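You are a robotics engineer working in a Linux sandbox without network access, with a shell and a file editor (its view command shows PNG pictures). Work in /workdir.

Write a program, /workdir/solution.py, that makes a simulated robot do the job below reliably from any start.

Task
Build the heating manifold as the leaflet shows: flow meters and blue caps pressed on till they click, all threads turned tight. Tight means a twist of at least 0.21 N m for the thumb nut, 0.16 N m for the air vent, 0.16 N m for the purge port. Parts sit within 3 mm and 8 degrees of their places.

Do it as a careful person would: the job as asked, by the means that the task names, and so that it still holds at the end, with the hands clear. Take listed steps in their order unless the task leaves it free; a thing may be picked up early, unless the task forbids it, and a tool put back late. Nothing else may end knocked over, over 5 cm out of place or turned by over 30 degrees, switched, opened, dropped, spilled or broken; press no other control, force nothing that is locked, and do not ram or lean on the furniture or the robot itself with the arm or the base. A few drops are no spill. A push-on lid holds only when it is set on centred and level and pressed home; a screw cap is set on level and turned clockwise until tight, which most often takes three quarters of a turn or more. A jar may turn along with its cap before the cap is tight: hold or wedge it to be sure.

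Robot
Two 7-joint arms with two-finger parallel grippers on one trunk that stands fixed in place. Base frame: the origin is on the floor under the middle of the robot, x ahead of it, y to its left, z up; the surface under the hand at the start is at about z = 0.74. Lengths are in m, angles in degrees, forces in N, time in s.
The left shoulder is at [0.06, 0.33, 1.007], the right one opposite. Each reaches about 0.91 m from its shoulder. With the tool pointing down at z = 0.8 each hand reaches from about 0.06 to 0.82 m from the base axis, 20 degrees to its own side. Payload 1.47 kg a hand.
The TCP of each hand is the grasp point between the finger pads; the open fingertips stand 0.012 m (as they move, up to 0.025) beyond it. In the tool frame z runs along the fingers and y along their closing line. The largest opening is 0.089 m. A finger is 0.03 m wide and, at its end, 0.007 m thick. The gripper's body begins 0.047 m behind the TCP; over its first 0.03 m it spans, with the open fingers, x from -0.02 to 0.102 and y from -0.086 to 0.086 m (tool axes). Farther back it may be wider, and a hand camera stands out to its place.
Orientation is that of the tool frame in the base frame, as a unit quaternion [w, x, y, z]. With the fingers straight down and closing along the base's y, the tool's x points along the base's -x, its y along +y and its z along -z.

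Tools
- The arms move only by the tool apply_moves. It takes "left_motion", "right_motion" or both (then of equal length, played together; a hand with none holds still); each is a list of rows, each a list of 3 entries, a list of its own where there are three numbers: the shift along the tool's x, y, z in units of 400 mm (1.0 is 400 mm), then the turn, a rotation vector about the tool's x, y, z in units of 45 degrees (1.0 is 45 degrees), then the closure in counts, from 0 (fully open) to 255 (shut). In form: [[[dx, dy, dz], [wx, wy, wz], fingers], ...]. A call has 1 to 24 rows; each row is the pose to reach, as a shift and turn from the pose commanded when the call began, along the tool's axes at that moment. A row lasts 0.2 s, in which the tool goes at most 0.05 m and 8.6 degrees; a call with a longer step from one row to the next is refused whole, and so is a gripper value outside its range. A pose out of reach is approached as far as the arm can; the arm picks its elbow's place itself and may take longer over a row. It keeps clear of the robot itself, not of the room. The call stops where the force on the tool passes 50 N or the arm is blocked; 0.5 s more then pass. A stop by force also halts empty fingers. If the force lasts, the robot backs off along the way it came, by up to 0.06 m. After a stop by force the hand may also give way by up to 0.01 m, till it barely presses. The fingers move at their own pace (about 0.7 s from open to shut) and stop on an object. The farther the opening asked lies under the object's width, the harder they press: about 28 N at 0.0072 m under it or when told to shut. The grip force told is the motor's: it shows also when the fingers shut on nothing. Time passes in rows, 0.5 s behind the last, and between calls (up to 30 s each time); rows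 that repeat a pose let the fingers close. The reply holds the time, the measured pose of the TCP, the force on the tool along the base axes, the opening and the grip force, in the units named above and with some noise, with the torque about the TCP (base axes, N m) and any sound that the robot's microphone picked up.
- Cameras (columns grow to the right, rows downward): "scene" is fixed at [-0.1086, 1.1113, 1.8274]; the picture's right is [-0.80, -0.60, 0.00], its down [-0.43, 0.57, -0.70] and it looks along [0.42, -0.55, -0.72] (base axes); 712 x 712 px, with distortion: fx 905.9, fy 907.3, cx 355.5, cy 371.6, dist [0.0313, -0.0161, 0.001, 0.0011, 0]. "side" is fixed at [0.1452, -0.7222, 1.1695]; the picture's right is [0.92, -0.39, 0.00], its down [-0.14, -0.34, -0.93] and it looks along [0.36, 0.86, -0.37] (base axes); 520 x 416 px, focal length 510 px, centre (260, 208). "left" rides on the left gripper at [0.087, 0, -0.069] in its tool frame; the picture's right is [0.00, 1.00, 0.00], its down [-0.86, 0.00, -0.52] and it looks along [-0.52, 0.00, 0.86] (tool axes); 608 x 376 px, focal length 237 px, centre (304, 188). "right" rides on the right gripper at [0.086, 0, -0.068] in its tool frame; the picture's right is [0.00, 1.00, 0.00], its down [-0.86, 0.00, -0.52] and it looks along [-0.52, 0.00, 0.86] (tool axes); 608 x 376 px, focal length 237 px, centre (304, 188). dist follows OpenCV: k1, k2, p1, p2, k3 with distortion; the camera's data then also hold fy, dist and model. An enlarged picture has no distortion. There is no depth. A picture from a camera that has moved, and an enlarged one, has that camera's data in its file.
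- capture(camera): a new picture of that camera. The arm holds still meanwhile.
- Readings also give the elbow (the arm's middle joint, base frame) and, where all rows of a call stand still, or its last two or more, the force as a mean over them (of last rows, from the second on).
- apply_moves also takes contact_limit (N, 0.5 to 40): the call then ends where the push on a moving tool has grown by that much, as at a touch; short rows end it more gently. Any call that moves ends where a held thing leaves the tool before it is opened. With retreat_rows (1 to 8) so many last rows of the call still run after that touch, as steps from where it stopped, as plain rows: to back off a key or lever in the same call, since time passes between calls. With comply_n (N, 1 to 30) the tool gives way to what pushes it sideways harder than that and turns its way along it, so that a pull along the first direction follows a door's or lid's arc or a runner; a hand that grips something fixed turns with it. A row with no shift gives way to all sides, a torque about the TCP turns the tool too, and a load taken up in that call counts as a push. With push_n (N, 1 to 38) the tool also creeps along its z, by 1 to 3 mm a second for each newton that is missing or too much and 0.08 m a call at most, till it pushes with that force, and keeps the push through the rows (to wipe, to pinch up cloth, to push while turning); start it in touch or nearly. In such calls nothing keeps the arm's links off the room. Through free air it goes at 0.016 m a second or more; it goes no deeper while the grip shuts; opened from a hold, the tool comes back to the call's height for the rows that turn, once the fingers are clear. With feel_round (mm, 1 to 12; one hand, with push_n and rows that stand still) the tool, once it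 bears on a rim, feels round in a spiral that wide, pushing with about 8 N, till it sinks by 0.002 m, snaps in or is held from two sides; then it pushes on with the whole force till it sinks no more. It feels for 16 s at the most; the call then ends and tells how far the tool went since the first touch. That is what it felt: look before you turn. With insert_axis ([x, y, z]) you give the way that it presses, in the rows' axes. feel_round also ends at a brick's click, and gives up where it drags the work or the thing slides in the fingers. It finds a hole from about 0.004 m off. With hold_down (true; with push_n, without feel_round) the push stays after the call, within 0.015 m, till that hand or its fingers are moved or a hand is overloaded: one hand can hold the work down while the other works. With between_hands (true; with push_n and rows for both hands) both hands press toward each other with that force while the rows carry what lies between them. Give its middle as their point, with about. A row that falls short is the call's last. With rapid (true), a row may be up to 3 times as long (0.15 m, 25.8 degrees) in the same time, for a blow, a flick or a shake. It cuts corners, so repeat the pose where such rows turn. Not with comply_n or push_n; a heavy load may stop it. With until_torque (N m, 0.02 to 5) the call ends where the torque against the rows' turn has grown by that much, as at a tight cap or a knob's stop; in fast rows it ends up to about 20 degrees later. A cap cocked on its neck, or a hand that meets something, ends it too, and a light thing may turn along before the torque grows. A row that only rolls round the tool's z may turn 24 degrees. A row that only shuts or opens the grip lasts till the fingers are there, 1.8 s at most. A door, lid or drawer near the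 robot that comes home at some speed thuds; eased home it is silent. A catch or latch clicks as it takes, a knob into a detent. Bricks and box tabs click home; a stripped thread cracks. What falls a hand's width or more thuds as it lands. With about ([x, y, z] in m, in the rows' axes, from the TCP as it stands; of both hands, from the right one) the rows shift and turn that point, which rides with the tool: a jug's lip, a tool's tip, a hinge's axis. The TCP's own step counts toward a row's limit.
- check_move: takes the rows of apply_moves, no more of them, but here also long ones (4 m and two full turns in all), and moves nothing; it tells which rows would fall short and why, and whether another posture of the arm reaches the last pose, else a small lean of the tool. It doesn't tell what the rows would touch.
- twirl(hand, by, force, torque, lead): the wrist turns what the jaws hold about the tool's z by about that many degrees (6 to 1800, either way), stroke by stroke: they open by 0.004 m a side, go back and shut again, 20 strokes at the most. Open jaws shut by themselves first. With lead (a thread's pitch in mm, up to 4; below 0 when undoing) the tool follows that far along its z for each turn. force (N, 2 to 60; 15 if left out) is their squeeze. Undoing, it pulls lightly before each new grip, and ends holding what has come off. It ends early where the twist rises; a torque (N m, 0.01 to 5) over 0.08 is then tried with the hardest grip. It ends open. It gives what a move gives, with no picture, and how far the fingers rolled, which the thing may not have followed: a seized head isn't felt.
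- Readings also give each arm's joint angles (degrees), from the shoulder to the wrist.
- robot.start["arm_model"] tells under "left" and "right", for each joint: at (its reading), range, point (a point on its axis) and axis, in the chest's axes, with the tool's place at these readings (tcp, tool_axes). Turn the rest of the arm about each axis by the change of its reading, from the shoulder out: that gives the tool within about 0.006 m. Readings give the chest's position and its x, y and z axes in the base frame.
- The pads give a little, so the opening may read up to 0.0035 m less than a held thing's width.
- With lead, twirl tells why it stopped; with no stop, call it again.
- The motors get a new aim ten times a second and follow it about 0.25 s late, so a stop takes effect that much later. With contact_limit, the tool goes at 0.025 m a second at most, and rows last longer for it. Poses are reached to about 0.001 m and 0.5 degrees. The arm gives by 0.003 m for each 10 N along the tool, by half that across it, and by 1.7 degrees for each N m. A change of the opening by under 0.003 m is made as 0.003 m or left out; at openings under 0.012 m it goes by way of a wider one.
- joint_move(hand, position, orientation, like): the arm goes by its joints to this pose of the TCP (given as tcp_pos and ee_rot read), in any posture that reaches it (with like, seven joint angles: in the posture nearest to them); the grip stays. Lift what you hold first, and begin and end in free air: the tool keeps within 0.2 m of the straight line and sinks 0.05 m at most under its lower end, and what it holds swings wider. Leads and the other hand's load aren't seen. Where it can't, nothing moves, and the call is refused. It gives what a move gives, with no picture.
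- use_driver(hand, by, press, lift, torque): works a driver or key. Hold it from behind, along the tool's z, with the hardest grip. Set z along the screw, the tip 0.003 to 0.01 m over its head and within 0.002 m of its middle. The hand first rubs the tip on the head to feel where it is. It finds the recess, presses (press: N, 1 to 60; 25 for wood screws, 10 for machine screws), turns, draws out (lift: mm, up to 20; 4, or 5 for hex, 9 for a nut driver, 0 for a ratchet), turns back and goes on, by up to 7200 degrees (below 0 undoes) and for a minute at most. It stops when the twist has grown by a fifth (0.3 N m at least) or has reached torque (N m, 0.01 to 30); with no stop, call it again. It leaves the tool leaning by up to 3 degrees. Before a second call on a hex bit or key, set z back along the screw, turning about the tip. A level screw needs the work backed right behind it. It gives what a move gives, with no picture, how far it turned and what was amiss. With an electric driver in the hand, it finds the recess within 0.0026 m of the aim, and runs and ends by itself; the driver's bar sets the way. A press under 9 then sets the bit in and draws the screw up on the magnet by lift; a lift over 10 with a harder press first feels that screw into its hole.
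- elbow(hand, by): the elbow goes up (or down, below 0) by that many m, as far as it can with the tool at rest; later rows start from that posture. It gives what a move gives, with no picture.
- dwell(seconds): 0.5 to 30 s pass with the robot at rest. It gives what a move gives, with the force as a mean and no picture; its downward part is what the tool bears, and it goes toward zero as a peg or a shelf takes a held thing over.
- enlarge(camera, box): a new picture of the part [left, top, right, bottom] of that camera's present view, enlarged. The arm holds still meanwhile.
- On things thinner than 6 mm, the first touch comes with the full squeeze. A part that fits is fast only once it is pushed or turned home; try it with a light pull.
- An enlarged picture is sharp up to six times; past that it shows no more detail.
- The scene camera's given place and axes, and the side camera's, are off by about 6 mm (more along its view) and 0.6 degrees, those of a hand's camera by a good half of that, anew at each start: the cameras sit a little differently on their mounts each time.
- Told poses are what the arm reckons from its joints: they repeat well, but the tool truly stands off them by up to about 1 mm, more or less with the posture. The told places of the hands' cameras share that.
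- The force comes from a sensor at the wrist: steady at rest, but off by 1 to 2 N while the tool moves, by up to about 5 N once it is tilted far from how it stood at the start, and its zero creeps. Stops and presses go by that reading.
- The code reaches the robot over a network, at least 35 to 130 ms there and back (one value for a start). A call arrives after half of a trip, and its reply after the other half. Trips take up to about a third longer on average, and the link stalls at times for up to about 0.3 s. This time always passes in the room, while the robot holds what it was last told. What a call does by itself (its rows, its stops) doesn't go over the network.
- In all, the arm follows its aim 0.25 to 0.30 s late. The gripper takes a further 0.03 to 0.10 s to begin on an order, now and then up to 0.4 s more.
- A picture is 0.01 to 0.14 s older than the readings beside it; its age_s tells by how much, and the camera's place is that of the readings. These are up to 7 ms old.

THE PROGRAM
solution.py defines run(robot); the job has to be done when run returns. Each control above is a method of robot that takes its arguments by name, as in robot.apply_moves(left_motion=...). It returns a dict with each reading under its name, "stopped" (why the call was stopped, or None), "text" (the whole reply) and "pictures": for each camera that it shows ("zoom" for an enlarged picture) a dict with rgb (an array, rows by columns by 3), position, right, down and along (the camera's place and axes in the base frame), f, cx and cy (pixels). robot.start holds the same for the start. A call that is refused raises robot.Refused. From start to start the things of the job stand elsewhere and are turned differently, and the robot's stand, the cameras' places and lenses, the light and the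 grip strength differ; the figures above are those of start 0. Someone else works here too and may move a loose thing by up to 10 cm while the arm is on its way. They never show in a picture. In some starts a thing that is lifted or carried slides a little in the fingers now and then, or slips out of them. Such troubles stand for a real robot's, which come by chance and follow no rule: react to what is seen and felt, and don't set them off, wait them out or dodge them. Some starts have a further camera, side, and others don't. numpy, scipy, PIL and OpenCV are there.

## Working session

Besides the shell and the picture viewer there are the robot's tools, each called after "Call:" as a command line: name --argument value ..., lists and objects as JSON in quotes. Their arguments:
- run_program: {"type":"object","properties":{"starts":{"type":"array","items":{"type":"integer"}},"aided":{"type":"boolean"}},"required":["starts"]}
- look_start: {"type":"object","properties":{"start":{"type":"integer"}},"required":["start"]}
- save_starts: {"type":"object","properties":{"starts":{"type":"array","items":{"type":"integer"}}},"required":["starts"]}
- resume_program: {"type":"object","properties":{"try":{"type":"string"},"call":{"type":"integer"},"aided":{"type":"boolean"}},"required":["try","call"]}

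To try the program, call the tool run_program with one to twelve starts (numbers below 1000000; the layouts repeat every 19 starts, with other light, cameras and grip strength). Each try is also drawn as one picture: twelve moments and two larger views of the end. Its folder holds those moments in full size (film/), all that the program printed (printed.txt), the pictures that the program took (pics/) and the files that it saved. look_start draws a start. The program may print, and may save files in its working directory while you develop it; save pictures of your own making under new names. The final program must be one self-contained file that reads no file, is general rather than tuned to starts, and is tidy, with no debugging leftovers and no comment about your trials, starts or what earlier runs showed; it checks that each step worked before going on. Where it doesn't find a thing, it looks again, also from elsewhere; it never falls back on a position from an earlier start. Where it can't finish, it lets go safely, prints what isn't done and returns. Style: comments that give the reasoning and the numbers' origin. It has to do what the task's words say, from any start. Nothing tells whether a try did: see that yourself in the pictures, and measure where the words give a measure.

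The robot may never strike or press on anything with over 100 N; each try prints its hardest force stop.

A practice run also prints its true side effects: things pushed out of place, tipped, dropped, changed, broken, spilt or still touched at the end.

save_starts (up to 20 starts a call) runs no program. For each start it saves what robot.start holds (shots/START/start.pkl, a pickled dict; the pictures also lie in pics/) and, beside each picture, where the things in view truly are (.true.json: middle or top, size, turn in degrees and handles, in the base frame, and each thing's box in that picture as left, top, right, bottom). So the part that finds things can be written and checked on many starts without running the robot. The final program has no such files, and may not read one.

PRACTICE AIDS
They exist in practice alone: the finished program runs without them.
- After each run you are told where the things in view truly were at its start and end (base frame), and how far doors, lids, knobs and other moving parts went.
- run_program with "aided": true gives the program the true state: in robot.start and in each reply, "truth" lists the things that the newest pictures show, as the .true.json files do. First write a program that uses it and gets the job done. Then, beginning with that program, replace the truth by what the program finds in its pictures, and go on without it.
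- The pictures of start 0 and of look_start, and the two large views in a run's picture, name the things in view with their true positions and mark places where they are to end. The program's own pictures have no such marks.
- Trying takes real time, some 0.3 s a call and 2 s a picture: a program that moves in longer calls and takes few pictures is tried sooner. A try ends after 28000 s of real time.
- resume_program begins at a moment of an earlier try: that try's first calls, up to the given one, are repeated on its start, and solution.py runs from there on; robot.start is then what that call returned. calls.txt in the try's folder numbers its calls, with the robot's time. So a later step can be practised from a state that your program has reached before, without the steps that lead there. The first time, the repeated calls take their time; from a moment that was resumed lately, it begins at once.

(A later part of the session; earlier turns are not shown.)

```bash
cd /workdir && cat src/f_bench.py
```

```text
# ------------------------------------------------------- knowing the table

# Where each hand looks from, so that the pictures overlap and cover all that the arms can reach.
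LOOKOUTS = {'left': ((330, 250), (520, 250), (520, 560), (330, 560)),
            'right': ((330, -280), (520, -280), (520, -20), (330, -20))}


# Each further look over the table is taken from places that are off these by so much.
DETOURS = ((0, 0), (-30, 70), (30, -70), (40, 90), (-50, -90))


def lookout(x, y):
    """A pose from which the camera sees about 500 by 350 mm round a spot, steeply from above."""
    return tool_pose((x, y, 300), 180, np.interp(x, (330, 520), (20, 37)))


class Bench:
    """What is known of the things on the table, and how the hands get about over them."""

    def __init__(self, robot):
        self.hands = [Hand(robot, side) for side in ('left', 'right')]
        self.things, self.area, self.spots = [], None, []
        self.doubted = []           # things that were not where they were thought to be
        self.detours = cycle(DETOURS)

    def all(self, kind):
        return [thing for thing in self.things if thing.kind is kind]

    def group(self, host):
        """A thing with all that has been put in or on it."""
        return [host] + [rider for thing in self.things if thing.host is host for rider in self.group(thing)]

    def apart_from(self, things):
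        return [thing for thing in self.things if thing not in things]

    def look_over(self, hand, detour):
        """Takes a picture from each of a hand's lookouts, and yields it while the hand is still there."""
        for spot in LOOKOUTS[hand.side]:
            self.travel(hand, lookout(*np.add(spot, detour)), FULL_OPENING)
            hand.grip(FULL_OPENING)
            yield hand.zoom((304, 141), 4 / 3)      # leaves out the gripper's body

    def survey(self):
        """Learns how the cameras sit and see, and finds the table and the things on it."""
        first, views = [View(hand.robot.start['pictures'][hand.side], hand) for hand in self.hands], []
        detour = next(self.detours)
        for hand in self.hands:
            own, close = [], []
            for view, opening in zip(self.look_over(hand, detour), (60, 30, 45, 10)):
                own.append(view)
                hand.grip(opening)
                close.append(hand.zoom((304, 242 + opening / 3), 304 / (80 + 0.8 * opening)))
            calibrate(hand, close)
            hand.table_tint = table_tint(own)
            views += own
        self.area = find_table(views)
        self.note('survey', None, first + views)
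        find(LARGE, views + first, self.things, self.area)
        find(KINDS, views, self.things, self.area)
        self.note('found', None, [], len(self.things), min(thing.dbg for thing in self.things))
        for _ in range(2):
            if any(lacking(kind, self.things) for kind in KINDS):
                self.review()
        # The table's edges are not known well, but between the parts there surely is table.
        walls = ConvexHull([thing.middle[:2] for thing in self.things if thing.kind is not LEAFLET]).equations
        spots = plan(self.area, 50).reshape(-1, 2)
        self.spots = sorted(spots[(spots @ walls[:, :2].T + walls[:, 2]).max(1) < 0], key=lambda spot: norm(spot - (420, 150)))

    def review(self):
        """Looks over the table again, from other places, and brings what is known up to date."""
        detour = next(self.detours)
        views = [view for hand in self.hands for view in self.look_over(hand, detour)]
        self.note('review', None, views)
        hosts = [thing for thing in self.things if not thing.host and len(self.group(thing)) > 1]
        for group in map(self.group, hosts):
            whole = as_one(group)
            for seen in find([whole.kind], views, self.apart_from(group), self.area, [whole]):
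                motion = seen.pose @ inv(whole.pose)
                self.note('group', group[0], [], seen.dbg, seen.middle - whole.middle)
                if abs(seen.corners - whole.corners).max() > 3:        # else close looks knew it better
                    for thing in group:
                        thing.pose = motion @ thing.pose
        former = [thing for thing in self.things if not thing.host and thing not in hosts and thing.kind is not LEAFLET
                  and sureness(copy(thing), views, self.apart_from([thing]), 2) < 0.35]
        self.note('gone', None, [], *[(t.kind.name, t.middle) for t in former])
        self.things, former = self.apart_from(former), former + self.doubted
        for thing in find(LARGE, views, self.things, self.area, former) + find(KINDS, views, self.things, self.area, former):
            self.note('found', thing, [], thing.middle, angle_between(thing.axis, UP), thing.dbg)
            if thing.kind not in LARGE and not self.examine(thing):
                thing.doubts += 1
                self.things.remove(thing)
                former.append(thing)
        # What shows nowhere else is taken to be where it was, till three close looks have failed.
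        self.doubted = []
        for thing in sorted(former, key=lambda thing: thing.doubts):
            if (thing.doubts < 3 and lacking(thing.kind, self.things)
                    and (thing.host or thing.perched or not any(overlap(thing, other) for other in self.things))):
                self.things.append(thing)
                self.note('restored', thing, [], thing.middle, thing.doubts)
            elif not thing.host and (thing.doubts or lacking(thing.kind, self.things)):
                self.doubted.append(thing)

    def peer(self, spot, others, count):
        """Close views of a spot that the others do not hide, from different sides."""
        tools = np.array([shift(*spot) @ tool_pose((0, 0, 0), yaw, tilt) @ shift(z=-120)
                          for yaw in range(0, 360, 30) for tilt in (-30, 0, 20)])
        sights = carry(inv(shift(*spot)), (tools @ self.hands[0].mount)[:, :3, 3])
        sights /= norm(sights, axis=1, keepdims=True)
        # Best is a clear view from 35 degrees off the vertical, and then one from across that.
        costs, views = 20 * np.isfinite(cast(spot + UP, sights, others)[0]) + 8 * abs(sights[:, 2] - 0.82), []
        for _ in range(count):
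            options = [(costs + np.minimum(hand.strain(tools), 50) + 2 * hand.parked, hand) for hand in self.hands]
            totals, hand = min(options, key=lambda option: option[0].min())
            self.travel(hand, tools[totals.argmin()], FULL_OPENING)
            hand.grip(FULL_OPENING)
            views.append(hand.close_up(spot + skin((-35, 35), (-35, 35), (-5, 5), 70)))
            costs = costs + 15 * np.maximum(sights @ sights[totals.argmin()] - 0.65, 0)
        return views

    def examine(self, thing):
        """Looks closely from two sides at a thing that may have tumbled; returns whether it is there."""
        others = self.apart_from([thing])
        views = self.peer(thing.middle, others, 2)
        sure, best = identify(thing, views, others)
        if sure > 0.25:
            thing.pose, thing.perched = best.pose, best.perched
        self.note('examine', thing, views, thing.middle, *DBG)
        return sure > 0.25

    def doubt(self, thing):
        """Takes a thing off the map, till the next review."""
        thing.doubts += 1
        self.things, self.doubted = self.apart_from([thing]), self.doubted + [thing]

    def travel(self, hand, goal, opening=None):
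        """Goes up, across and down to the goal, or to as low over it as is well clear of everything.

        There is room to go to the given opening there.  The other arm gets out of the way first.
        """
        for other in self.hands:
            if other is not hand and not other.parked:
                self.cross(other, other.park)
        self.cross(hand, goal, opening)

    def cross(self, hand, goal, opening=None):
        ground, start = Ground(self.apart_from([hand.load])), hand.pose
        body = np.vstack([hand_skin(round(hand.opening)), hand_skin(round(opening or hand.opening))])
        if hand.load:
            body = np.vstack([body, carry(hand.in_hand, hand.load.kind.corners)])

        def floor(tool):
            """The least height of the TCP.  A load is carried low, so that it has not far to fall."""
            points = carry(tool, body)
            return tool[2, 3] - min(ground.over(points) - 20, points[:, 2].min() - (30 if hand.load else 60))

        def at_height(tool, height):
            return shift(z=height - tool[2, 3]) @ tool

        routes = []
        for bow in (0, -70, 70, -140, 140):
            poses = [start] + hand.path(start, goal, bow)
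            between = [pose((a[:3, 3] + b[:3, 3]) / 2, a[:3, :3]) for a, b in zip(poses, poses[1:])] + [goal]
            floors = np.maximum([floor(tool) for tool in poses], [floor(tool) for tool in between])
            floors[0] = max(floors[0], start[2, 3])
            # The arm follows a row late and cuts corners, so it climbs a row early, by 35 mm a row.
            rows = abs(np.subtract.outer(*[np.arange(len(poses))] * 2))
            heights = np.maximum((floors - 35 * np.maximum(rows - 1, 0)).max(1), 0 if hand.load else min(start[2, 3], goal[2, 3]))
            poses = list(map(at_height, poses, heights))
            routes.append((np.minimum(hand.strain(np.array(poses)), 20).max() + heights.mean() / (8 if hand.load else 25) + abs(bow) / 200, poses))
        poses = min(routes, key=lambda route: route[0])[1]
        goal = at_height(goal, max(goal[2, 3], floor(goal)))
        stopped = hand.follow(hand.path(start, poses[0]) + poses + poses[-1:] + hand.path(poses[-1], goal))
        hand.raise_elbow()
        if stopped:
            raise Trouble(f'the {hand.side} hand was stopped on its way: {stopped}')

    def refit(self, host, views, play=1):
        """Fits a thing with its riders anew; the told height of the hand is only good to 1 mm."""
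        group = self.group(host)
        return fit(group, views, self.apart_from(group), (play, play, 0.5, 0.05, 0.05, play / 2),
                   [scale for scale in (4, 2, 1, 0.5) if scale <= 2 * play])
```

```bash
cd /workdir && cat src/g_work.py
```

```text
# ---------------------------------------------------------------- handling

# How far over its seat a part first meets its host, and how far over it the part rests unforced.
ENTRIES = {SUPPLY: (17, 0), RETURN: (17, 0), STRAP: (26, 0), NUT: (16, 7.5), METER: (12, 1), RING: (38, 0),
           INSERT: (12, 10.5), CAP: (26, 2.2), PURGE: (10, 7), VENT: (10, 7)}
# Where to try next if it lands beside its hole: the camera is least sure along the tool's x.
SEARCH = ((0, 0), (-1.5, 0), (1.5, 0), (-3, 0), (3, 0), (0, 1.5), (0, -1.5))


def lined_up(tool, in_hand, stop, kind):
    """The tool pose nearest to this one that has the held thing at a stop."""
    held = tool @ in_hand
    if kind.long:
        goal = min((stop @ spin for spin in spins(kind)), key=lambda goal: norm(rotation_vector(goal @ inv(held))))
    else:
        goal = pose(stop[:3, 3], (turn(*swing(held[:3, 2], stop[:3, 2])) @ held)[:3, :3])
    return goal @ inv(in_hand)


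class Errand:
    """One planned move of one thing, carried out."""

    def __init__(self, bench, thing, move):
        self.bench, self.thing, self.kind, self.move = bench, thing, thing.kind, move
        self.hand, self.host = move.hand, move.host
        self.grip = inv(thing.pose) @ move.take.tool
        # On the table the thing is let go as the planned hold has it, which may be leaning.
        self.seat = inv(self.host.pose) @ move.stop if self.host else move.give.tool @ inv(self.grip)
        self.entry, self.rest = ((0, 0) if not self.host else (STEMS[self.kind], 0) if self.host.kind is BLOCK
                                 else ENTRIES[self.kind])
        self.way_back = None        # the errand to where it came from, once it is in the hand
        self.free_force = None

    def note(self, tag, *more):
        self.bench.note(tag, self.thing, *more)

    @property
    def others(self):
        return self.bench.apart_from([self.thing])

    @property
    def stop(self):
        return self.host.pose @ self.seat if self.host else self.seat

    @property
    def height(self):
        """Of the thing over its stop."""
        return self.thing.pose[2, 3] - self.stop[2, 3]

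    @property
    def held_depth(self):
        """How far the thing can sink before it has left the fingers."""
        return self.thing.corners[:, 2].max() - lowest_tip(self.hand.pose, self.hand.opening)

    def aim(self, height, offset=(0, 0)):
        """The tool pose that has the thing so high over its stop."""
        sideways = self.move.give.tool[:3, 1]
        return (shift(*(offset[0] * np.cross(UP, sideways) + offset[1] * sideways + height * UP))
                @ lined_up(self.move.give.tool, self.hand.in_hand, self.stop, self.kind))

    def trouble(self, what):
        return Trouble(f'the {self.kind.name} {what}')

    def missing(self, what):
        self.bench.doubt(self.thing)
        return self.trouble(what)

    def take(self):
        """Looks at the thing from just over it, where the fingers are about to go, and grips it."""
        hand, thing, take, planned = self.hand, self.thing, self.move.take, self.thing.pose
        self.bench.travel(hand, shift(z=80) @ take.tool, take.opening)
        hand.asked = take.opening
        hand.move(shift(z=45) @ take.tool)
        view = hand.close_up(thing.corners)
        sure = sureness(thing, [view], self.others, 4)
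        self.note('look', [view], sure, agreement(thing, [view], self.others), thing.middle - carry(planned, thing.kind.middle))
        if sure < 0.25 - 0.07 * thing.doubts:
            thing.pose = planned
            raise self.missing('is not where it was')
        if self.kind.long or lies(thing.pose):
            tool = thing.pose @ inv(planned) @ take.tool
        else:
            tool = shift(*(thing.pose - planned)[:3, 3]) @ take.tool
        if norm(tool[:3, 3] - take.tool[:3, 3]) > 4 and np.isinf(Ground(self.others).squeeze(tool, take.opening, 0)):
            raise self.trouble('is too near to something for this grasp')
        hand.move(shift(z=35) @ tool)
        hand.move(tool, contact_limit=8)
        error = inv(hand.pose) @ tool
        if norm(error[:3, 3]) > 3:
            raise self.trouble('could not be reached')
        hand.grip(0)
        if not (5 if self.move.rough else self.move.width - 6) < hand.opening < self.move.width + 4:
            raise self.missing(f'is not between the fingers, which shut to {hand.opening:.0f} mm')
        hand.load, hand.in_hand = thing, shift(error[0, 3], 0, error[2, 3]) @ inv(tool) @ thing.pose
        there = take._replace(tool=tool)
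        self.way_back = Errand(self.bench, thing, self.move._replace(take=there, give=there, host=thing.host, stop=thing.pose))
        thing.host, thing.perched, thing.doubts = None, False, 0

    def lift(self, by):
        """Pulls gently, so as not to lift what the thing may be stuck in; a bar itself weighs 6 N."""
        if self.hand.move(shift(z=by) @ self.hand.pose, contact_limit=14 if self.kind in (SUPPLY, RETURN) else 8):
            raise self.trouble('does not come free')

    def slide(self, view):
        """Works out from a picture how far the thing has slid in the fingers, and how it sits now.

        One picture does not tell a shift along its line of sight, but a thing slides the way
        that its weight pulls: down, or what was down when it was taken.  For slides under
        2 mm the grasp tells its place better than the picture does.
        """
        if self.move.rough:
            return 0
        hand, thing, fits = self.hand, self.thing, []
        earlier = -hand.pose[:3, :3] @ self.move.take.tool[2, :3]
        for way, by in product([-UP] + [earlier] * int(earlier[2] > -0.8), np.arange(0, max(self.held_depth, 10), 3)):
            guess = Thing(self.kind, shift(*way * by) @ thing.pose)
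            frame = shift(*hand.at) @ turn(*swing(UP, way))
            support = fit([guess], [view], self.others, (0.15, 0.15, 2, 0.2, 0.2, 0.2), (2, 1, 0.5), frame)
            by = (guess.middle - thing.middle) @ way
            score = support * agreement(guess, [view], self.others)[0] * (1 - 0.015 * min(abs(by), 10) - 0.1 * (by < -2))
            fits.append((score, support, by, way))
        _, support, by, way = max(fits, key=lambda entry: entry[0])
        self.note('hold', [view], support, by, way[2], *['%.1f:%.2f' % (entry[2], entry[0]) for entry in sorted(fits, key=lambda e: -e[0])[:4]])
        if support < 0.45 and self.host:
            raise self.trouble('sits badly in the fingers')
        if support < 0.45 or by < 1.8:
            return 0
        thing.pose = shift(*way * by) @ thing.pose
        hand.in_hand = inv(hand.pose) @ thing.pose
        return by

    def pick_up(self):
        """Lifts the thing so high that it cannot slide back into a hole, and looks whether it has come along."""
        hand, resting = self.hand, self.thing.corners
        self.lift(30 if self.kind.long else max(self.held_depth + 14, 30))
        try:
            if self.slide(hand.close_up(np.vstack([self.thing.corners, resting]), 2.2)) > 7:
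                raise self.trouble('has slid too far in the fingers')
        except Trouble:
            hand.move(self.way_back.move.give.tool, contact_limit=3)
            self.way_back.let_go()
            raise

    def line_up(self):
        """One picture shows the thing in the fingers and its place just under it."""
        hand = self.hand
        for _ in range(4):
            hand.move(self.aim(self.entry + 8), contact_limit=8)
            view = hand.close_up(np.vstack([self.thing.corners, carry(self.stop, self.kind.corners)]), 2.2)
            was = self.stop
            if not self.slide(view):
                support = self.bench.refit(self.host, [view]) if self.host else 1
                self.note('line', [], support, (inv(hand.pose) @ (self.stop - was))[:3, 3])
                if support < 0.45:
                    raise Trouble(f'the {self.host.kind.name} is not where it was')
                if norm((self.stop - was)[:3, 3]) < 2.5:
                    return
        raise self.trouble('does not keep still over its place')

    def bear_down(self, done, most, step, twist=0, patience=2):
        """Steps straight down till done(), with a push of about most at the hardest; returns whether done.

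        Side forces, from a chamfer or from the arm's own give, are taken back by 0.3 mm for each N.
        A twist under load lets the part slide, since friction then acts round it and not along it.
        """
        lowest, stuck, log = np.inf, 0, []
        while not done():
            push = self.hand.force() - self.free_force
            log.append('%.1f/%.1f' % (self.height, push[2]))
            sideways = np.clip(0.3 * push * (1, 1, 0), -1, 1)
            if push[2] < most - step:
                stopped = self.hand.nudge(sideways - step * UP)
            else:
                stuck, lowest = (0, self.height) if self.height < lowest - 0.4 else (stuck + 1, lowest)
                stopped = stuck >= patience or self.hand.nudge(
                    sideways, twist * np.array([0.5, 1, 1, 0.5, 0, -0.5, -1, -1, -0.5]), self.thing.middle)
            if stopped or self.height < -4 or len(log) > 40:
                break
        self.note('bear', [], *log, '|', self.height, self.hand.pose[:3, :3].T @ (self.thing.pose - self.stop)[:3, 3], self.hand.pose[:3, :3].T @ (self.hand.force() - self.free_force), self.hand.heard)
        return done()

    def sink(self):
        """Lets the thing down with a light push: feeling its way at each edge, and quickly in between."""
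        level = self.entry - 5
        while True:
            level = max(level, self.rest + 0.5)
            self.bear_down(lambda: self.height < level, 4, 1.5, 8 * bool(self.host and not self.kind.long))
            if level == self.rest + 0.5 or self.height > level + 1.2:
                return
            self.hand.move(shift(z=self.rest - 1 - self.height) @ self.hand.pose, contact_limit=5)
            if self.height < self.rest + 1.5:
                return
            level = min(level - 1.5, self.height - 3)

    def lower(self):
        """Brings the thing over its stop and lowers it till it rests there."""
        hand = self.hand
        self.bench.travel(hand, self.aim(self.entry + 20))
        for offset in SEARCH:
            self.line_up()
            hand.move(self.aim(self.entry + 4, offset), contact_limit=8)
            self.free_force = hand.force()
            self.sink()
            self.note('down', [], self.height, hand.force() - self.free_force, hand.opening)
            if self.height < self.rest + 2.5 or not self.host:
                return
            self.lift(self.entry + 6 - self.height)
        raise self.trouble('does not go in')

    def regrip(self):
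        """Takes the resting thing anew if it has slid, so that pushes and turns go along its axis."""
        hand = self.hand
        point = carry(self.thing.pose, (0, 0, HOLDS[self.kind].tips))
        tool = pinch(self.thing, point, pose(rotation=hand.pose[:3, :3]), point[2], width=self.move.width)[0]
        if norm(tool[:3, 3] - hand.at) > 2:
            self.note('regrip', [], tool[:3, 3] - hand.at)
            hand.load = None
            hand.grip(self.move.give.opening)
            hand.move(tool, contact_limit=8)
            hand.grip(0)
            hand.load, hand.in_hand = self.thing, inv(hand.pose) @ self.thing.pose

    def click(self):
        self.hand.heard = ''
        return self.bear_down(lambda: bool(self.hand.heard), 40, 2.5, patience=1)

    def wring(self):
        self.bear_down(lambda: self.height < -1, 10, 2.5, 16)
        return self.height < 1

    def screw(self):
        hand, start, seated = self.hand, self.hand.at[2], self.hand.at[2] - self.height
        torque, lead = (0.32, 1.25) if self.kind is NUT else (0.25, 1.0)
        hand.load, rolled = None, 0
        for _ in range(5):
            stopped = hand.call('twirl', hand=hand.side, by=900, force=15, torque=torque, lead=lead)
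            hand.asked, rolled = hand.opening, rolled + hand.reply['fingers rolled']
            self.note('twirl', [], hand.at[2] - seated, rolled, stopped)
            if stopped:
                return 'torque asked for' in stopped
            hand.move(shift(z=max(start - lead * rolled / 360, seated) - hand.at[2]) @ hand.pose)
        return False

    def let_go(self):
        hand, thing = self.hand, self.thing
        hand.load, self.way_back = None, None
        thing.pose = lined_up(hand.pose, hand.in_hand, self.stop, self.kind) @ hand.in_hand if self.host else self.move.stop
        thing.host = self.host
        thing.perched = not self.host and thing.corners[:, 2].min() > 2
        hand.grip(max(self.move.give.opening, hand.opening + 4))
        hand.move(shift(z=50) @ hand.pose)

    def inspect(self):
        """Looks at the thing that has just been put down; returns whether it is as low as it should be."""
        thing = self.thing
        view = self.hand.close_up(thing.corners, 2.2)
        if not self.host:       # it may have rolled, and one that was turned over may have fallen either way
            turned = abs(self.grip[2, :3] @ self.move.take.tool[2, :3] - self.move.stop[2, 2]) > 0.5
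            sure = sureness(thing, [view], self.others, 6)
            self.note('rests', [view], sure, turned, thing.middle - carry(self.stop, self.kind.middle))
            if (turned or self.move.rough or sure < 0.45) and not self.bench.examine(thing):
                raise self.missing('has not stayed where it was put')
            return True
        host_support = self.bench.refit(self.host, [view])
        play, fits = 1.5 if self.kind.long else 0.4, []
        for height in (0, 3, 6, 9):
            guess = Thing(self.kind, shift(z=height) @ thing.pose)
            support = fit([guess], [view], self.others, (play, play, 0.6, 0.2, 0.2, 1 if self.kind.long else 20), (1, 0.5))
            fits.append((support * agreement(guess, [view], self.others)[0], support, guess.pose - thing.pose))
        self.note('inspect', [view], host_support, *['%.1f:%.2f/%.2f' % (c[2, 3], a, b) for a, b, c in fits], fits[0][2][:2, 3])
        score, support, change = max(fits, key=lambda entry: entry[0])
        if support < 0.55:
            raise self.missing('does not show in its place')
        if change[2, 3] > 2.8 and score > 1.15 * fits[0][0]:
            thing.pose = thing.pose + change
            return False
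        if self.kind.long:
            thing.pose = shift(z=-fits[0][2][2, 3]) @ (thing.pose + fits[0][2])
        return self.kind not in (SUPPLY, RETURN) or self.centred()

    def centred(self):
        """The clips do not hold a bar lengthwise, so it is measured against the plate at one end."""
        bar, views = self.thing, self.bench.peer(carry(self.host.pose, (self.seat[0, 3], STUD_OUT, 50)), [], 1)
        on_plate = [thing for thing in self.bench.group(self.host) if thing is not bar]
        fit(on_plate, views, self.bench.apart_from(on_plate), (0.3, 3, 0.1, 0.01, 0.01, 0.05), (4, 2, 1, 0.5), self.host.pose)
        fit([bar], views, self.others, (0.3, 3, 0.1, 0.01, 0.01, 0.05), (4, 2, 1, 0.5), bar.pose)
        self.note('centred', views, (inv(self.stop) @ bar.pose)[:3, 3])
        return abs((inv(self.stop) @ bar.pose)[1, 3]) < 2

    def run(self, finish=None):
        """Does the move; returns whether the thing then is home at its stop."""
        try:
            in_place = finish and self.thing.host is self.host      # left half done by an earlier errand
            self.take()
            if in_place:
                self.free_force = self.hand.force()
            else:
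                self.pick_up()
                self.lower()
            if finish:
                self.way_back = None
                self.regrip()
            home = finish(self) if finish else True
            self.let_go()
            return self.inspect() and home
        except Trouble:
            self.back_out()
            raise

    def back_out(self):
        """Gets the hand free and clear after a trouble.  What it still holds goes back to where it was."""
        hand, thing = self.hand, self.thing
        hand.spoilt.append((self.move.give if self.way_back else self.move.take).tool)
        if hand.load and self.way_back:
            with suppress(Trouble):
                self.lift(max(self.entry + 10 - self.height, 5))
                self.way_back.lower()
                self.way_back.let_go()
        if hand.load:
            with suppress(Trouble):
                hand.move(shift(z=-thing.corners[:, 2].min()) @ hand.pose, contact_limit=4)
        if hand.load or hand.opening < 3 and thing in self.bench.things:
            # It is loose somewhere.  If it shows nowhere else, it may have gone into its place.
            thing.pose, thing.host = shift(z=self.rest) @ self.stop, self.host
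            self.bench.doubt(thing)
        hand.load = None
        hand.grip(max(hand.opening + 6, self.move.width + 7))
        hand.move(shift(z=max(200 - hand.at[2], 20)) @ hand.pose)


# ------------------------------------------------------------------- the job

class Step(NamedTuple):
    kind: Kind
    host: Kind
    seat: np.ndarray        # in the host's frame
    finish: object = None


STUDS = (STUD_OUT, -STUD_OUT)
STEPS = [Step(SUPPLY, PLATE, shift(-BAR_SIDEWAYS, 0, BAR_HEIGHT)), Step(RETURN, PLATE, shift(BAR_SIDEWAYS, 0, BAR_HEIGHT)),
         *(Step(STRAP, PLATE, shift(0, y, 48) @ turn(z=90)) for y in STUDS),
         *(Step(NUT, PLATE, shift(0, y, 58), Errand.screw) for y in STUDS),
         *(Step(METER, SUPPLY, shift(0, y, 18), Errand.click) for y in PORTS[:3]),
         *(Step(RING, SUPPLY, shift(0, y, 38)) for y in PORTS[:3]),
         *(Step(INSERT, RETURN, shift(0, y, 18), Errand.wring) for y in PORTS[:3]),
         *(Step(CAP, RETURN, shift(0, y, 20), Errand.click) for y in PORTS[:3]),
         Step(PURGE, RETURN, shift(0, PORTS[3], 20), Errand.screw), Step(VENT, SUPPLY, shift(0, PORTS[3], 20), Errand.screw)]


class Fitter(Bench):
    """Works through the leaflet's steps."""

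    def open_steps(self):
        return [step for step in STEPS if not any(thing.step is step for thing in self.things)]

    def planner(self, thing, without=None):
        return Planner(thing, self.hands, self.apart_from([without]), self.spots)

    def choose(self, step, host):
        """The thing to move next for a step, and how."""
        seat = host.pose @ step.seat
        loose = [thing for thing in self.all(step.kind) if not thing.step]
        if not loose:
            raise Trouble(f'no {step.kind.name} is in sight')
        loose = [thing for thing in loose if thing.host is host] or loose
        movable = [thing for thing in self.things if thing.kind in HOLDS and not thing.step]
        underside = Thing(step.kind, seat).surface(3, -UP)[0]
        # First to go aside is what is in the part's place, and what rests unsurely on something else.
        in_the_way = [thing for thing in neighbours(host, movable, 0) if not thing.host and Ground([thing]).over(underside, 4) < 2]
        in_the_way += [thing for thing in movable if thing.perched and any(thing is part or lies_on(thing, part) for part in loose)]
        for thing in in_the_way:
            if move := self.planner(thing).aside():
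                return thing, move
        _, move, thing = min([(*self.planner(thing).toward(host, seat), thing) for thing in loose], key=lambda plan: plan[0])
        if move:
            return thing, move
        # None can be got there as it lies.  What hems it in goes to where there is more room, or it does itself.
        for thing in loose:
            hemming = [] if self.planner(thing).takes(thing.pose) else [
                other for other in neighbours(thing, movable, 40) if self.planner(thing, other).takes(thing.pose)]
            for other in hemming + [thing]:
                if move := self.planner(other).aside():
                    return other, move
        raise Trouble(f'there is no way to get at the {step.kind.name}')

    def advance(self, step):
        """Makes one move toward a step."""
        if not self.all(step.host):
            raise Trouble(f'the {step.host.name} is not in sight')
        host = self.all(step.host)[0]
        thing, move = self.choose(step, host)
        self.note('plan', thing, [], move.hand.side, thing.middle, move.cost, move.host and move.host.kind.name, move.stop[:2, 3],
                  [round(np.degrees(np.arcsin(reach.tool[2, 0]))) for reach in (move.take, move.give)], move.width)
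        if move.host is not host:
            Errand(self, thing, move).run()
            thing.moves += 1
        elif Errand(self, thing, move).run(step.finish):
            thing.step = step
        else:
            self.note('NOT HOME', thing, [])

    def build(self):
        """Goes on till all steps are done, or one has taken twelve moves or looks without success."""
        efforts = Counter()
        while steps := self.open_steps():
            efforts[id(steps[0])] += 1
            if efforts[id(steps[0])] > 12:
                return
            try:
                self.advance(steps[0])
            except Trouble as trouble:
                self.note('TROUBLE', None, [], trouble)
                print(f'Looking again: {trouble}.')
                with suppress(Trouble):
                    self.review()


def run(robot):
    fitter = Fitter(robot)
    try:
        fitter.survey()
        fitter.build()
        for hand in fitter.hands:
            fitter.cross(hand, hand.park)
    except Trouble as trouble:
        print(f'Stopped: {trouble}.')
    left = fitter.open_steps()
    print('Not fitted: ' + ', '.join(step.kind.name for step in left) if left else 'The manifold is built.')
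```

```bash
cd /workdir && cat build.py dev/trace.py dev/drop.py lg.sh tr.sh t23.py
```

```text
import sys,glob
s=''.join(open(f).read() for f in sorted(glob.glob('src/*.py')))
open('lib.py','w').write(s)
for f in sys.argv[1:]:
    if f!='lib': s+=open('dev/%s.py'%f).read()
if 'lib' not in sys.argv: open('solution.py','w').write(s)


# ---- development trace
import pickle, traceback, time as _time
np.set_printoptions(precision=1, suppress=True, linewidth=220)
_N=[0,0]; _T=[None]; _OUT=open('out.txt','a',buffering=1)
def _fmt(a): return '%.2f'%a if isinstance(a,(float,np.floating)) else '('+' '.join(map(_fmt,a))+')' if isinstance(a,tuple) else str(a)
def say(*a): _OUT.write('%d '%_N[0]+' '.join(map(_fmt,a))+'\n')
def _state(b): return dict(things=[(t.kind.name,t.pose,t.perched,b.things.index(t.host) if t.host in b.things else None) for t in b.things],area=b.area,spots=b.spots,hands=[(h.mount,h.table_tint,h.asked) for h in b.hands])
def _note(self,tag,thing,views,*a):
    names=[]
    for v in views:
        _N[1]+=1; names.append('n%03d'%_N[1])
        pickle.dump(dict(truth=_T[0],jpg=v.raw,f=v.focal,cx=v.centre[0]+.5,cy=v.centre[1]+.5,tool=v.tool,opening=v.opening,side=v.hand.side,tag=tag,index=self.things.index(thing) if thing in self.things else None,**_state(self)),open(names[-1]+'.pkl','wb'))
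    if views and thing and _T[0]:
        ts=[t for t in (_T[0]['things'] if isinstance(_T[0],dict) else _T[0]) if t['name']==thing.kind.name]
        mid=thing.middle if thing.kind not in(SUPPLY,RETURN) else carry(thing.pose,(-7.5 if thing.kind is SUPPLY else 7.5,10,6))
        es=sorted([(norm(e:=np.array(t['centre'])*1000-TABLE-mid),i,e) for i,t in enumerate(ts)],key=lambda a:a[:2])
        if es and es[0][0]<25: t=ts[es[0][1]]; a+=('TRUE',views[0].tool[:3,:3].T@es[0][2],'tilt %.0f/%.0f'%(t['tilt'],angle_between(thing.axis,UP)))
    say(tag,thing.kind.name.split()[-1] if thing else '',*(names[:1]+names[-1:] if len(names)>2 else names),*a)
Bench.note=_note
_vi=View.__init__
def _view_init(self,picture,hand): _vi(self,picture,hand); self.raw=cv2.imencode('.png',np.asarray(picture['rgb']))[1]
View.__init__=_view_init
class _Robot:
    def __init__(s,r): s.r=r; s.start=r.start; s.Refused=r.Refused
    def __getattr__(s,name):
        def call(**k):
            _N[0]+=1; r=getattr(s.r,name)(**k)
            if r.get('stopped') and not k.get('contact_limit') and name!='twirl': say('  stopped',name,r['stopped'][:150])
            if r.get('truth') and name in('enlarge','capture'): _T[:]=[r['truth']]
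            if r.get('heard'): say('  heard',r['heard'])
            return r
        return call
_cross=Bench.cross
def _cross2(self,hand,goal,opening=None):
    _cross(self,hand,goal,opening); e=norm((hand.at-goal[:3,3])[:2]); a=norm(rotation_vector(hand.pose@inv(goal)))
    if e>3 or a>2: say('  SHORT',hand.side,goal[:3,3],e,a,hand.read('joint angles'))
Bench.cross=_cross2
_run=run
def run(robot):
    try: _run(_Robot(robot))
    except Exception: say(traceback.format_exc()[-700:])
    say('end, cpu',_time.process_time())


# ---- development: lets go of the load in mid-carry now and then
_RNG=[None]; _ARM=[None]; _P=0.25; _MAX=7; _DONE=[0]
_pick=Errand.pick_up
def _pick2(self):
    if _RNG[0] is None: _RNG[0]=np.random.default_rng(int(abs(self.bench.things[0].pose[:2,3]).sum()))
    _pick(self)
    _ARM[0]=_RNG[0].random() if _RNG[0].random()<_P and _DONE[0]<_MAX else None
Errand.pick_up=_pick2
_follow=Hand.follow
def _follow2(self,poses,**o):
    if _ARM[0] is None or not self.load: return _follow(self,poses,**o)
    k=max(int(_ARM[0]*(len(poses)-1)),1); _ARM[0]=None; _DONE[0]+=1
    poses=list(poses)+[poses[-1]]*4
    if k>18:
        _follow(self,poses[:k-10]); poses=poses[k-10:]; k=10
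    rows=self.rows(self.pose,poses[:k+2]+[poses[k+1]]*2); R=list(rows.values())[0]
    for r in R[k-1:k+2]: r[2]=255*(1-(self.opening+8)/FULL_OPENING)
    say('DROP',self.load.kind.name,k,len(poses)-4,(poses[k-1]@self.in_hand)[:3,3])
    self.call('apply_moves',**rows); self.grip(0); self.grip(0)
    say('  still held?',self.opening); return 'dropped'
Hand.follow=_follow2
#!/bin/bash
# lg.sh run pattern
grep -v -E "^ +(~|File|try|fitter|self|raise|Errand|_run|_N|return)" runs/$1/out.txt | grep -E "${2:-.}" | cut -c1-${3:-190}
#!/bin/bash
# tr.sh run [before] [after] [max] : context of troubles
grep -v -E "^[0-9]+ +(heard|line|down)" runs/$1/out.txt | grep -B${2:-3} -A${3:-3} -m${4:-4} -E "TROUBLE|NOT HOME" | cut -c1-${5:-200}
from off import *
from multiprocessing import Pool
cv2.setNumThreads(1)
R=pickle.load(open('found.pkl','rb'))
class PH(Hand):
    def __init__(s,side): s.side=side; s.sign=1 if side=='left' else -1; s.shoulder=np.array(SHOULDERS[side]); s.spoilt=[]
def mk(K):
    F=Fitter.__new__(Fitter); F.things=K; F.hands=[PH('left'),PH('right')]
    hull=ConvexHull([t.middle[:2] for t in K if t.kind is not LEAFLET]).equations
    spots=grid(np.arange(180,800,50),np.arange(-490,900,50)); spots=spots[(spots@hull[:,:2].T+hull[:,2]).max(1)<0]
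    F.spots=sorted(spots,key=lambda s:norm(s-(420,150))); return F
tl=lambda T:round(np.degrees(np.arcsin(T[2,0])))
def do(F,step):
    host=F.all(step.host)[0]; s=''; n=0; odd=False
    for it in range(6):
        try: t,m=F.choose(step,host)
        except Trouble: return s+' NONE',n,True
        n+=1; s+=' %s%s%s(%d/%d w%d %.0f+%.0f)'%('' if t.kind is step.kind else t.kind.name,m.hand.side[0],'P' if m.host is host else 'B' if m.host else 'T',tl(m.take.tool),tl(m.give.tool),m.width,m.take.cost,m.give.cost)
        t.pose=m.stop; t.host=m.host; t.perched=False; t.moves+=1; odd|=m.take.cost>4 or m.give.cost>4
        if m.host is host: t.step=step; break
    return s,n,odd
def one(k):
    F=mk([Thing(NAME[n],p) for n,p in R[k][0]]); out=[]; N=0; t0=time.time()
    for t in F.things: t.perched=t.corners[:,2].min()>3
    for step in STEPS:
        s,n,odd=do(F,step); N+=n
        if odd or n>2: out.append(step.kind.name.split()[-1]+s)
        if 'NONE' in s: break
    print(k,N,'%.0fs'%(time.time()-t0),' | '.join(out),flush=True)
if __name__=='__main__': Pool(2).map(one,list(map(int,sys.argv[1:])) or range(19),1)
```

```bash
cd /workdir && python3 build.py trace drop && time python3 t23.py 2>&1 | cut -c1-420
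```

```text
Still running in the background as job /tmp/bash_jobs.1000/6178222fb92d (pid 7948).
```

```bash
cat /tmp/bash_jobs.1000/6178222fb92d/stdout /tmp/bash_jobs.1000/6178222fb92d/stderr; ps aux --sort=-%cpu | head -5; free -m
```

```text
USER       PID %CPU %MEM    VSZ   RSS TTY      STAT START   TIME COMMAND
root      7970  0.4  0.0      0     0 ?        I    03:51   0:00 [kworker/0:2-virtio_vsock]
               total        used        free      shared  buff/cache   available
Mem:            3984         533        3093          13         601        3451
Swap:              0           0           0
```

```bash
cat /tmp/bash_jobs.1000/6178222fb92d/stdout /tmp/bash_jobs.1000/6178222fb92d/stderr
```

```text
1 26 23s meter lB(45/-49 w15 5+1) lP(0/0 w15 0+0) | meter lB(45/-49 w15 5+1) lP(0/0 w15 0+0) | port rT(0/0 w30 0+0) rB(45/-45 w30 2+1) lP(0/0 w26 0+0)
0 31 78s meter lB(45/-49 w15 7+1) lP(0/0 w15 0+0) | meter lT(20/15 w15 7+1) rB(45/-49 w15 2+1) lP(0/0 w15 0+0) | vent lT(0/0 w30 0+0) rB(45/-45 w30 2+1) rP(0/0 w30 0+0)
2 26 62s meter lB(-35/59 w15 7+3) lP(0/0 w15 0+0) | meter lT(-20/-20 w23 6+0) rB(45/-49 w15 2+1) rP(0/0 w15 0+0)
4 28 76s meter lB(-35/59 w15 8+3) lP(0/0 w15 0+0) | vent lT(-35/-30 w30 3+1) rB(45/-45 w30 3+1) rP(0/0 w30 0+0)
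3 28 93s meter lT(0/0 w15 0+0) rB(45/-49 w15 2+1) rP(0/0 w15 0+0) | meter lT(0/0 w23 0+0) rB(45/-49 w15 3+1) rP(0/0 w15 0+0) | ring lP(0/0 w25 5+0) | port rT(0/0 w30 0+1) rB(45/-45 w30 2+1) rP(0/0 w26 0+0) | vent lB(45/-45 w30 5+1) lP(0/0 w30 0+0)
5 28 31s vent lT(0/0 w30 1+0) rB(45/-45 w30 3+1) rP(0/0 w30 0+0)
6 30 87s meter lT(0/0 w15 0+0) rB(45/-49 w15 2+1) lP(0/0 w15 0+0) | meter lT(0/0 w15 2+0) rB(45/-49 w15 2+1) rP(0/0 w15 0+0) | meter lT(0/0 w58 3+0) lT(0/0 w15 0+0) lB(45/-49 w15 2+1) rP(0/0 w15 0+0)
7 26 67s meter lT(0/0 w15 0+1) rB(45/-49 w15 2+1) rP(0/0 w15 0+0)
9 33 100s meter lT(0/0 w23 2+0) rB(45/-49 w15 2+1) lP(0/0 w15 0+0) | vent lT(20/20 w30 0+1) rB(45/-45 w30 2+1) lP(0/0 w30 0+0)
8 29 125s meter lB(45/-49 w15 6+1) lP(0/0 w15 0+0) | meter lT(0/0 w15 1+1) rB(45/-49 w15 2+1) lP(0/0 w15 0+0) | meter lT(0/0 w15 1+0) rB(45/-49 w15 2+1) rP(0/0 w15 0+0)
11 29 25s 
10 30 65s meter lB(45/-49 w15 4+1) lP(0/0 w15 0+0) | meter lT(0/0 w15 0+0) rB(45/-49 w15 2+1) rP(0/0 w15 0+0) | meter lT(0/0 w58 4+0) lT(0/0 w15 0+0) rB(45/-49 w15 2+1) rP(0/0 w15 0+0)
13 30 46s meter lB(45/-49 w15 6+1) lP(0/0 w15 0+0) | vent lT(0/0 w30 0+0) rB(45/-45 w30 2+1) lP(0/0 w30 0+0)
12 33 71s meter lT(0/0 w15 0+0) rB(45/-49 w15 2+1) lP(0/0 w15 0+0) | meter lT(0/0 w54 3+0) lT(0/0 w15 0+0) rB(45/-49 w15 2+1) lP(0/0 w15 0+0) | vent lT(20/20 w30 0+1) rB(45/-45 w30 2+1) lP(0/0 w30 0+0)
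15 30 104s meter lB(45/-49 w15 5+1) lP(0/0 w15 0+0) | meter lT(0/0 w15 0+0) rB(45/-49 w15 2+1) lP(0/0 w15 0+0) | meter lB(-35/59 w15 7+3) lP(0/0 w15 0+0) | vent lT(0/0 w30 0+0) rB(45/-45 w30 2+1) lP(0/0 w30 0+0)
14 33 155s meter lT(0/0 w15 0+0) lT(0/0 w15 0+0) rB(45/-49 w15 2+1) lP(0/0 w15 0+0) | meter lT(0/0 w15 0+0) rB(45/-49 w15 2+1) lP(0/0 w15 0+0) | port rT(35/30 w30 2+2) rB(45/-45 w30 2+1) lP(0/0 w26 0+0) | vent lT(0/0 w30 1+0) rB(45/-45 w30 2+1) rP(0/0 w30 0+0)
16 29 62s meter lB(45/-49 w15 5+1) lP(0/0 w15 0+0) | port rT(0/0 w30 0+1) rB(45/-45 w30 2+1) lP(0/0 w26 0+0)
17 27 71s meter lT(20/20 w15 1+1) rB(45/-49 w15 2+1) rP(0/0 w15 0+0) | vent lT(0/0 w30 0+0) rB(45/-45 w30 3+1) lP(0/0 w30 0+0)
18 33 90s meter lT(20/20 w23 4+1) lB(45/-49 w15 2+1) lP(0/0 w15 0+0) | vent lT(20/20 w30 1+1) rB(45/-45 w30 2+1) lP(0/0 w30 0+0)

real	12m15.225s
user	23m0.970s
sys	0m5.937s
```

Call:
run_program --starts '[42,1,43,28]' --aided true

```text
start 42: the program ran to its end; ended at 1328 s after 633 calls; force stops 0; side effects: mf clamp on the floor; picture: runs/033_start42/film.png
truly, at the start (base frame, m): back plate middle [0.515, 0.195, 0.777], turned -90.0 degrees; supply bar middle [0.483, 0.408, 0.764], turned -4.0 degrees; return bar middle [0.549, -0.035, 0.764], turned -2.0 degrees; clamp strap middle [0.361, 0.287, 0.745], turned 35.0 degrees; clamp strap middle [0.395, 0.079, 0.745], turned 5.0 degrees; lock ring middle [0.548, 0.623, 0.746], turned 109.0 degrees; valve insert middle [0.358, -0.073, 0.754], turned -151.0 degrees; lock ring middle [0.419, 0.588, 0.746], turned 59.0 degrees; valve insert middle [0.473, -0.213, 0.754], turned 68.0 degrees; lock ring middle [0.57, 0.712, 0.746], turned -33.0 degrees; valve insert middle [0.694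, 0.153, 0.754], turned 53.0 degrees; thumb nut middle [0.646, 0.521, 0.747], turned 9.0 degrees; thumb nut middle [0.657, 0.206, 0.747], turned -76.0 degrees; flow meter middle [0.321, 0.54, 0.749], turned 123.0 degrees; valve cap middle [0.669, -0.11, 0.756], turned -41.0 degrees; flow meter middle [0.577, 0.477, 0.749], turned -6.0 degrees
truly, at the end (base frame, m): 
Looking again: the clamp strap slipped out of the left hand.
Looking again: the clamp strap is not where it was.
Looking again: the clamp strap slipped out of the left hand.
Looking again: the clamp strap slipped out of the left hand.
Looking again: the clamp strap is not where it was.
Looking again: the clamp strap is not where it was.
Looking again: no clamp strap is in sight.
Looking again: no clamp strap is in sight.
Looking again: no clamp strap is in sight.
Looking again: there is no way to get at the clamp strap.
Not fitted: clamp strap, thumb nut, thumb nut, flow meter, flow meter, flow meter, lock ring, lock ring, lock ring, valve insert, valve insert, valve insert, valve cap, valve cap, valve cap, purge port, air vent

start 1: the program ran to its end; ended at 1164 s after 573 calls; force stops 1, the hardest at 50 N; side effects: none; picture: runs/033_start1/film.png
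truly, at the start (base frame, m): back plate middle [0.404, 0.171, 0.777], turned -94.0 degrees; supply bar middle [0.456, 0.397, 0.764], turned 0.0 degrees; return bar middle [0.398, -0.053, 0.764], turned 4.0 degrees; clamp strap middle [0.245, 0.327, 0.745], turned 167.0 degrees; clamp strap middle [0.254, 0.145, 0.745], turned -14.0 degrees; lock ring middle [0.632, 0.629, 0.746], turned -114.0 degrees; valve insert middle [0.506, -0.222, 0.754], turned 6.0 degrees; lock ring middle [0.232, 0.464, 0.746], turned -172.0 degrees; valve insert middle [0.595, 0.101, 0.754], turned -151.0 degrees; lock ring middle [0.399, 0.595, 0.746], turned -47.0 degrees; valve insert middle [0.262, -0.206, 0.754], turned 130.0 degrees; thumb nut middle [0.567, 0.181, 0.747], turned 62.0 degrees; thumb nut middle [0.565, 0.293, 0.747], turned -155.0 degrees; flow meter middle [0.646, 0.488, 0.749], turned -140.0 degrees; valve cap middle [0.579, -0.139, 0.756], turned -165.0 degrees; flow meter middle [0.285, 0.634, 0.749], turned -85.0 degrees
truly, at the end (base frame, m): back plate middle [0.364, 0.088, 0.777], turned -73.0 degrees; supply bar middle [0.357, 0.27, 0.777], turned -72.0 degrees; return bar middle [0.574, 0.551, 0.764], turned 90.0 degrees; clamp strap middle [0.239, 0.329, 0.745], turned 174.0 degrees; clamp strap middle [0.239, 0.141, 0.745], turned 3.0 degrees; lock ring middle [0.632, 0.629, 0.746], turned -114.0 degrees; valve insert middle [0.506, -0.222, 0.754], turned 6.0 degrees; lock ring middle [0.232, 0.464, 0.746], turned -172.0 degrees; valve insert middle [0.595, 0.101, 0.754], turned -151.0 degrees; lock ring middle [0.399, 0.595, 0.746], turned -47.0 degrees; valve insert middle [0.262, -0.206, 0.754], turned 130.0 degrees; thumb nut middle [0.562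, 0.211, 0.747], turned 62.0 degrees; thumb nut middle [0.565, 0.293, 0.747], turned -155.0 degrees; flow meter middle [0.646, 0.488, 0.749], turned -140.0 degrees; valve cap middle [0.579, -0.139, 0.756], turned -165.0 degrees; flow meter middle [0.285, 0.634, 0.749], turned -85.0 degrees
Looking again: the back plate is not where it was.
Looking again: the return bar is not where it was.
Looking again: the return bar slipped out of the left hand.
Looking again: the return bar is not where it was.
Looking again: the return bar has slid too far in the fingers.
Looking again: the return bar has slid too far in the fingers.
Looking again: the supply bar is not between the fingers, which shut to 24 mm.
Looking again: the supply bar is not where it was.
Looking again: the supply bar is not between the fingers, which shut to 20 mm.
Looking again: there is no way to get at the supply bar.
Looking again: there is no way to get at the supply bar.
Not fitted: supply bar, return bar, clamp strap, clamp strap, thumb nut, thumb nut, flow meter, flow meter, flow meter, lock ring, lock ring, lock ring, valve insert, valve insert, valve insert, valve cap, valve cap, valve cap, purge port, air vent

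start 43: the program ran to its end; ended at 3164 s after 1570 calls; force stops 0; side effects: none; picture: runs/033_start43/film.png
truly, at the start (base frame, m): back plate middle [0.474, 0.242, 0.777], turned -91.0 degrees; supply bar middle [0.512, 0.488, 0.764], turned 179.0 degrees; return bar middle [0.428, 0.009, 0.764], turned 5.0 degrees; clamp strap middle [0.324, 0.306, 0.745], turned -41.0 degrees; clamp strap middle [0.335, 0.135, 0.745], turned -33.0 degrees; lock ring middle [0.443, 0.426, 0.746], turned -4.0 degrees; valve insert middle [0.401, -0.184, 0.754], turned 12.0 degrees; lock ring middle [0.373, 0.747, 0.746], turned -24.0 degrees; valve insert middle [0.617, 0.158, 0.754], turned -98.0 degrees; lock ring middle [0.553, 0.679, 0.746], turned 173.0 degrees; valve insert middle [0.358, -0.254, 0.754], turned -174.0 degrees; thumb nut middle [0.622, 0.363, 0.747], turned 5.0 degrees; thumb nut middle [0.648, 0.201, 0.747], turned 174.0 degrees; flow meter middle [0.532, 0.782, 0.749], turned -173.0 degrees; valve cap middle [0.624, -0.03, 0.756], turned -168.0 degrees; flow meter middle [0.387, 0.669, 0.749], turned 29.0 degrees
truly, at the end (base frame, m): back plate middle [0.624, 0.404, 0.777], turned -122.0 degrees; supply bar middle [0.587, 0.439, 0.778], turned -122.0 degrees; return bar middle [0.671, 0.385, 0.778], turned -122.0 degrees; clamp strap middle [0.688, 0.509, 0.793], turned -122.0 degrees; clamp strap middle [0.561, 0.3, 0.793], turned 58.0 degrees; lock ring middle [0.63, 0.495, 0.816], turned 56.0 degrees; valve insert middle [0.513, 0.031, 0.752], turned -129.0 degrees; lock ring middle [0.578, 0.41, 0.816], turned -19.0 degrees; valve insert middle [0.701, 0.45, 0.804], turned -66.0 degrees; lock ring middle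 [0.605, 0.452, 0.816], turned 155.0 degrees; valve insert middle [0.481, 0.161, 0.749], turned 135.0 degrees; thumb nut middle [0.56, 0.3, 0.805], turned -2.0 degrees; thumb nut middle [0.688, 0.508, 0.805], turned 101.0 degrees; flow meter middle [0.63, 0.495, 0.819], turned 103.0 degrees; valve cap middle [0.624, -0.03, 0.756], turned -168.0 degrees; flow meter middle [0.604, 0.453, 0.819], turned 104.0 degrees
Looking again: the supply bar slipped out of the left hand.
Looking again: the supply bar slipped out of the left hand.
Looking again: the supply bar is not where it was.
Looking again: the supply bar slipped out of the left hand.
Looking again: the clamp strap slipped out of the left hand.
Looking again: the clamp strap is not where it was.
Looking again: the clamp strap slipped out of the left hand.
Looking again: the clamp strap slipped out of the left hand.
Looking again: the clamp strap slipped out of the left hand.
Looking again: the flow meter slipped out of the left hand.
Looking again: the flow meter slipped out of the left hand.
Looking again: the lock ring slipped out of the left hand.
Looking again: the valve insert slipped out of the right hand.
Looking again: the valve insert is not where it was.
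Looking again: the valve insert slipped out of the right hand.
Looking again: the valve insert slipped out of the right hand.
Looking again: the valve insert slipped out of the left hand.
Not fitted: valve insert, valve insert, valve cap, valve cap, valve cap, purge port, air vent

start 28: the program ran to its end; ended at 783 s after 403 calls; force stops 0; side effects: none; picture: runs/033_start28/film.png
truly, at the start (base frame, m): back plate middle [0.539, 0.272, 0.777], turned -89.0 degrees; supply bar middle [0.551, 0.473, 0.764], turned 0.0 degrees; return bar middle [0.597, -0.011, 0.764], turned -4.0 degrees; clamp strap middle [0.394, 0.337, 0.745], turned 19.0 degrees; clamp strap middle [0.423, 0.173, 0.745], turned 2.0 degrees; lock ring middle [0.658, 0.773, 0.746], turned 150.0 degrees; valve insert middle [0.467, 0.074, 0.754], turned 126.0 degrees; lock ring middle [0.749, 0.552, 0.746], turned 129.0 degrees; valve insert middle [0.787, -0.026, 0.754], turned 135.0 degrees; lock ring middle [0.649, 0.376, 0.746], turned 56.0 degrees; valve insert middle [0.398, 0.064, 0.754], turned 171.0 degrees; thumb nut middle [0.715, 0.268, 0.747], turned 23.0 degrees; thumb nut middle [0.748, 0.165, 0.747], turned -59.0 degrees; flow meter middle [0.47, 0.674, 0.749], turned 174.0 degrees; valve cap middle [0.505, -0.257, 0.756], turned -89.0 degrees; flow meter middle [0.403, 0.63, 0.749], turned 2.0 degrees
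truly, at the end (base frame, m): back plate middle [0.539, 0.272, 0.777], turned -89.0 degrees; supply bar middle [0.461, 0.336, 0.771], turned -69.0 degrees; return bar middle [0.597, -0.011, 0.764], turned -4.0 degrees; clamp strap middle [0.388, 0.335, 0.745], turned 23.0 degrees; clamp strap middle [0.422, 0.173, 0.745], turned 3.0 degrees; lock ring middle [0.658, 0.773, 0.746], turned 150.0 degrees; valve insert middle [0.467, 0.074, 0.754], turned 126.0 degrees; lock ring middle [0.749, 0.552, 0.746], turned 129.0 degrees; valve insert middle [0.787, -0.026, 0.754], turned 135.0 degrees; lock ring middle [0.649, 0.376, 0.746], turned 56.0 degrees; valve insert middle [0.398, 0.064, 0.754], turned 171.0 degrees; thumb nut middle [0.715, 0.268, 0.747], turned 23.0 degrees; thumb nut middle [0.748, 0.165, 0.747], turned -59.0 degrees; flow meter middle [0.47, 0.674, 0.749], turned 174.0 degrees; valve cap middle [0.505, -0.257, 0.756], turned -89.0 degrees; flow meter middle [0.403, 0.63, 0.749], turned 2.0 degrees
Looking again: the supply bar slipped out of the left hand.
Looking again: there is no way to get at the supply bar.
Looking again: there is no way to get at the supply bar.
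Looking again: there is no way to get at the supply bar.
Looking again: there is no way to get at the supply bar.
Looking again: there is no way to get at the supply bar.
Looking again: there is no way to get at the supply bar.
Looking again: there is no way to get at the supply bar.
Looking again: there is no way to get at the supply bar.
Looking again: there is no way to get at the supply bar.
Looking again: there is no way to get at the supply bar.
Looking again: there is no way to get at the supply bar.
Not fitted: supply bar, return bar, clamp strap, clamp strap, thumb nut, thumb nut, flow meter, flow meter, flow meter, lock ring, lock ring, lock ring, valve insert, valve insert, valve insert, valve cap, valve cap, valve cap, purge port, air vent
```

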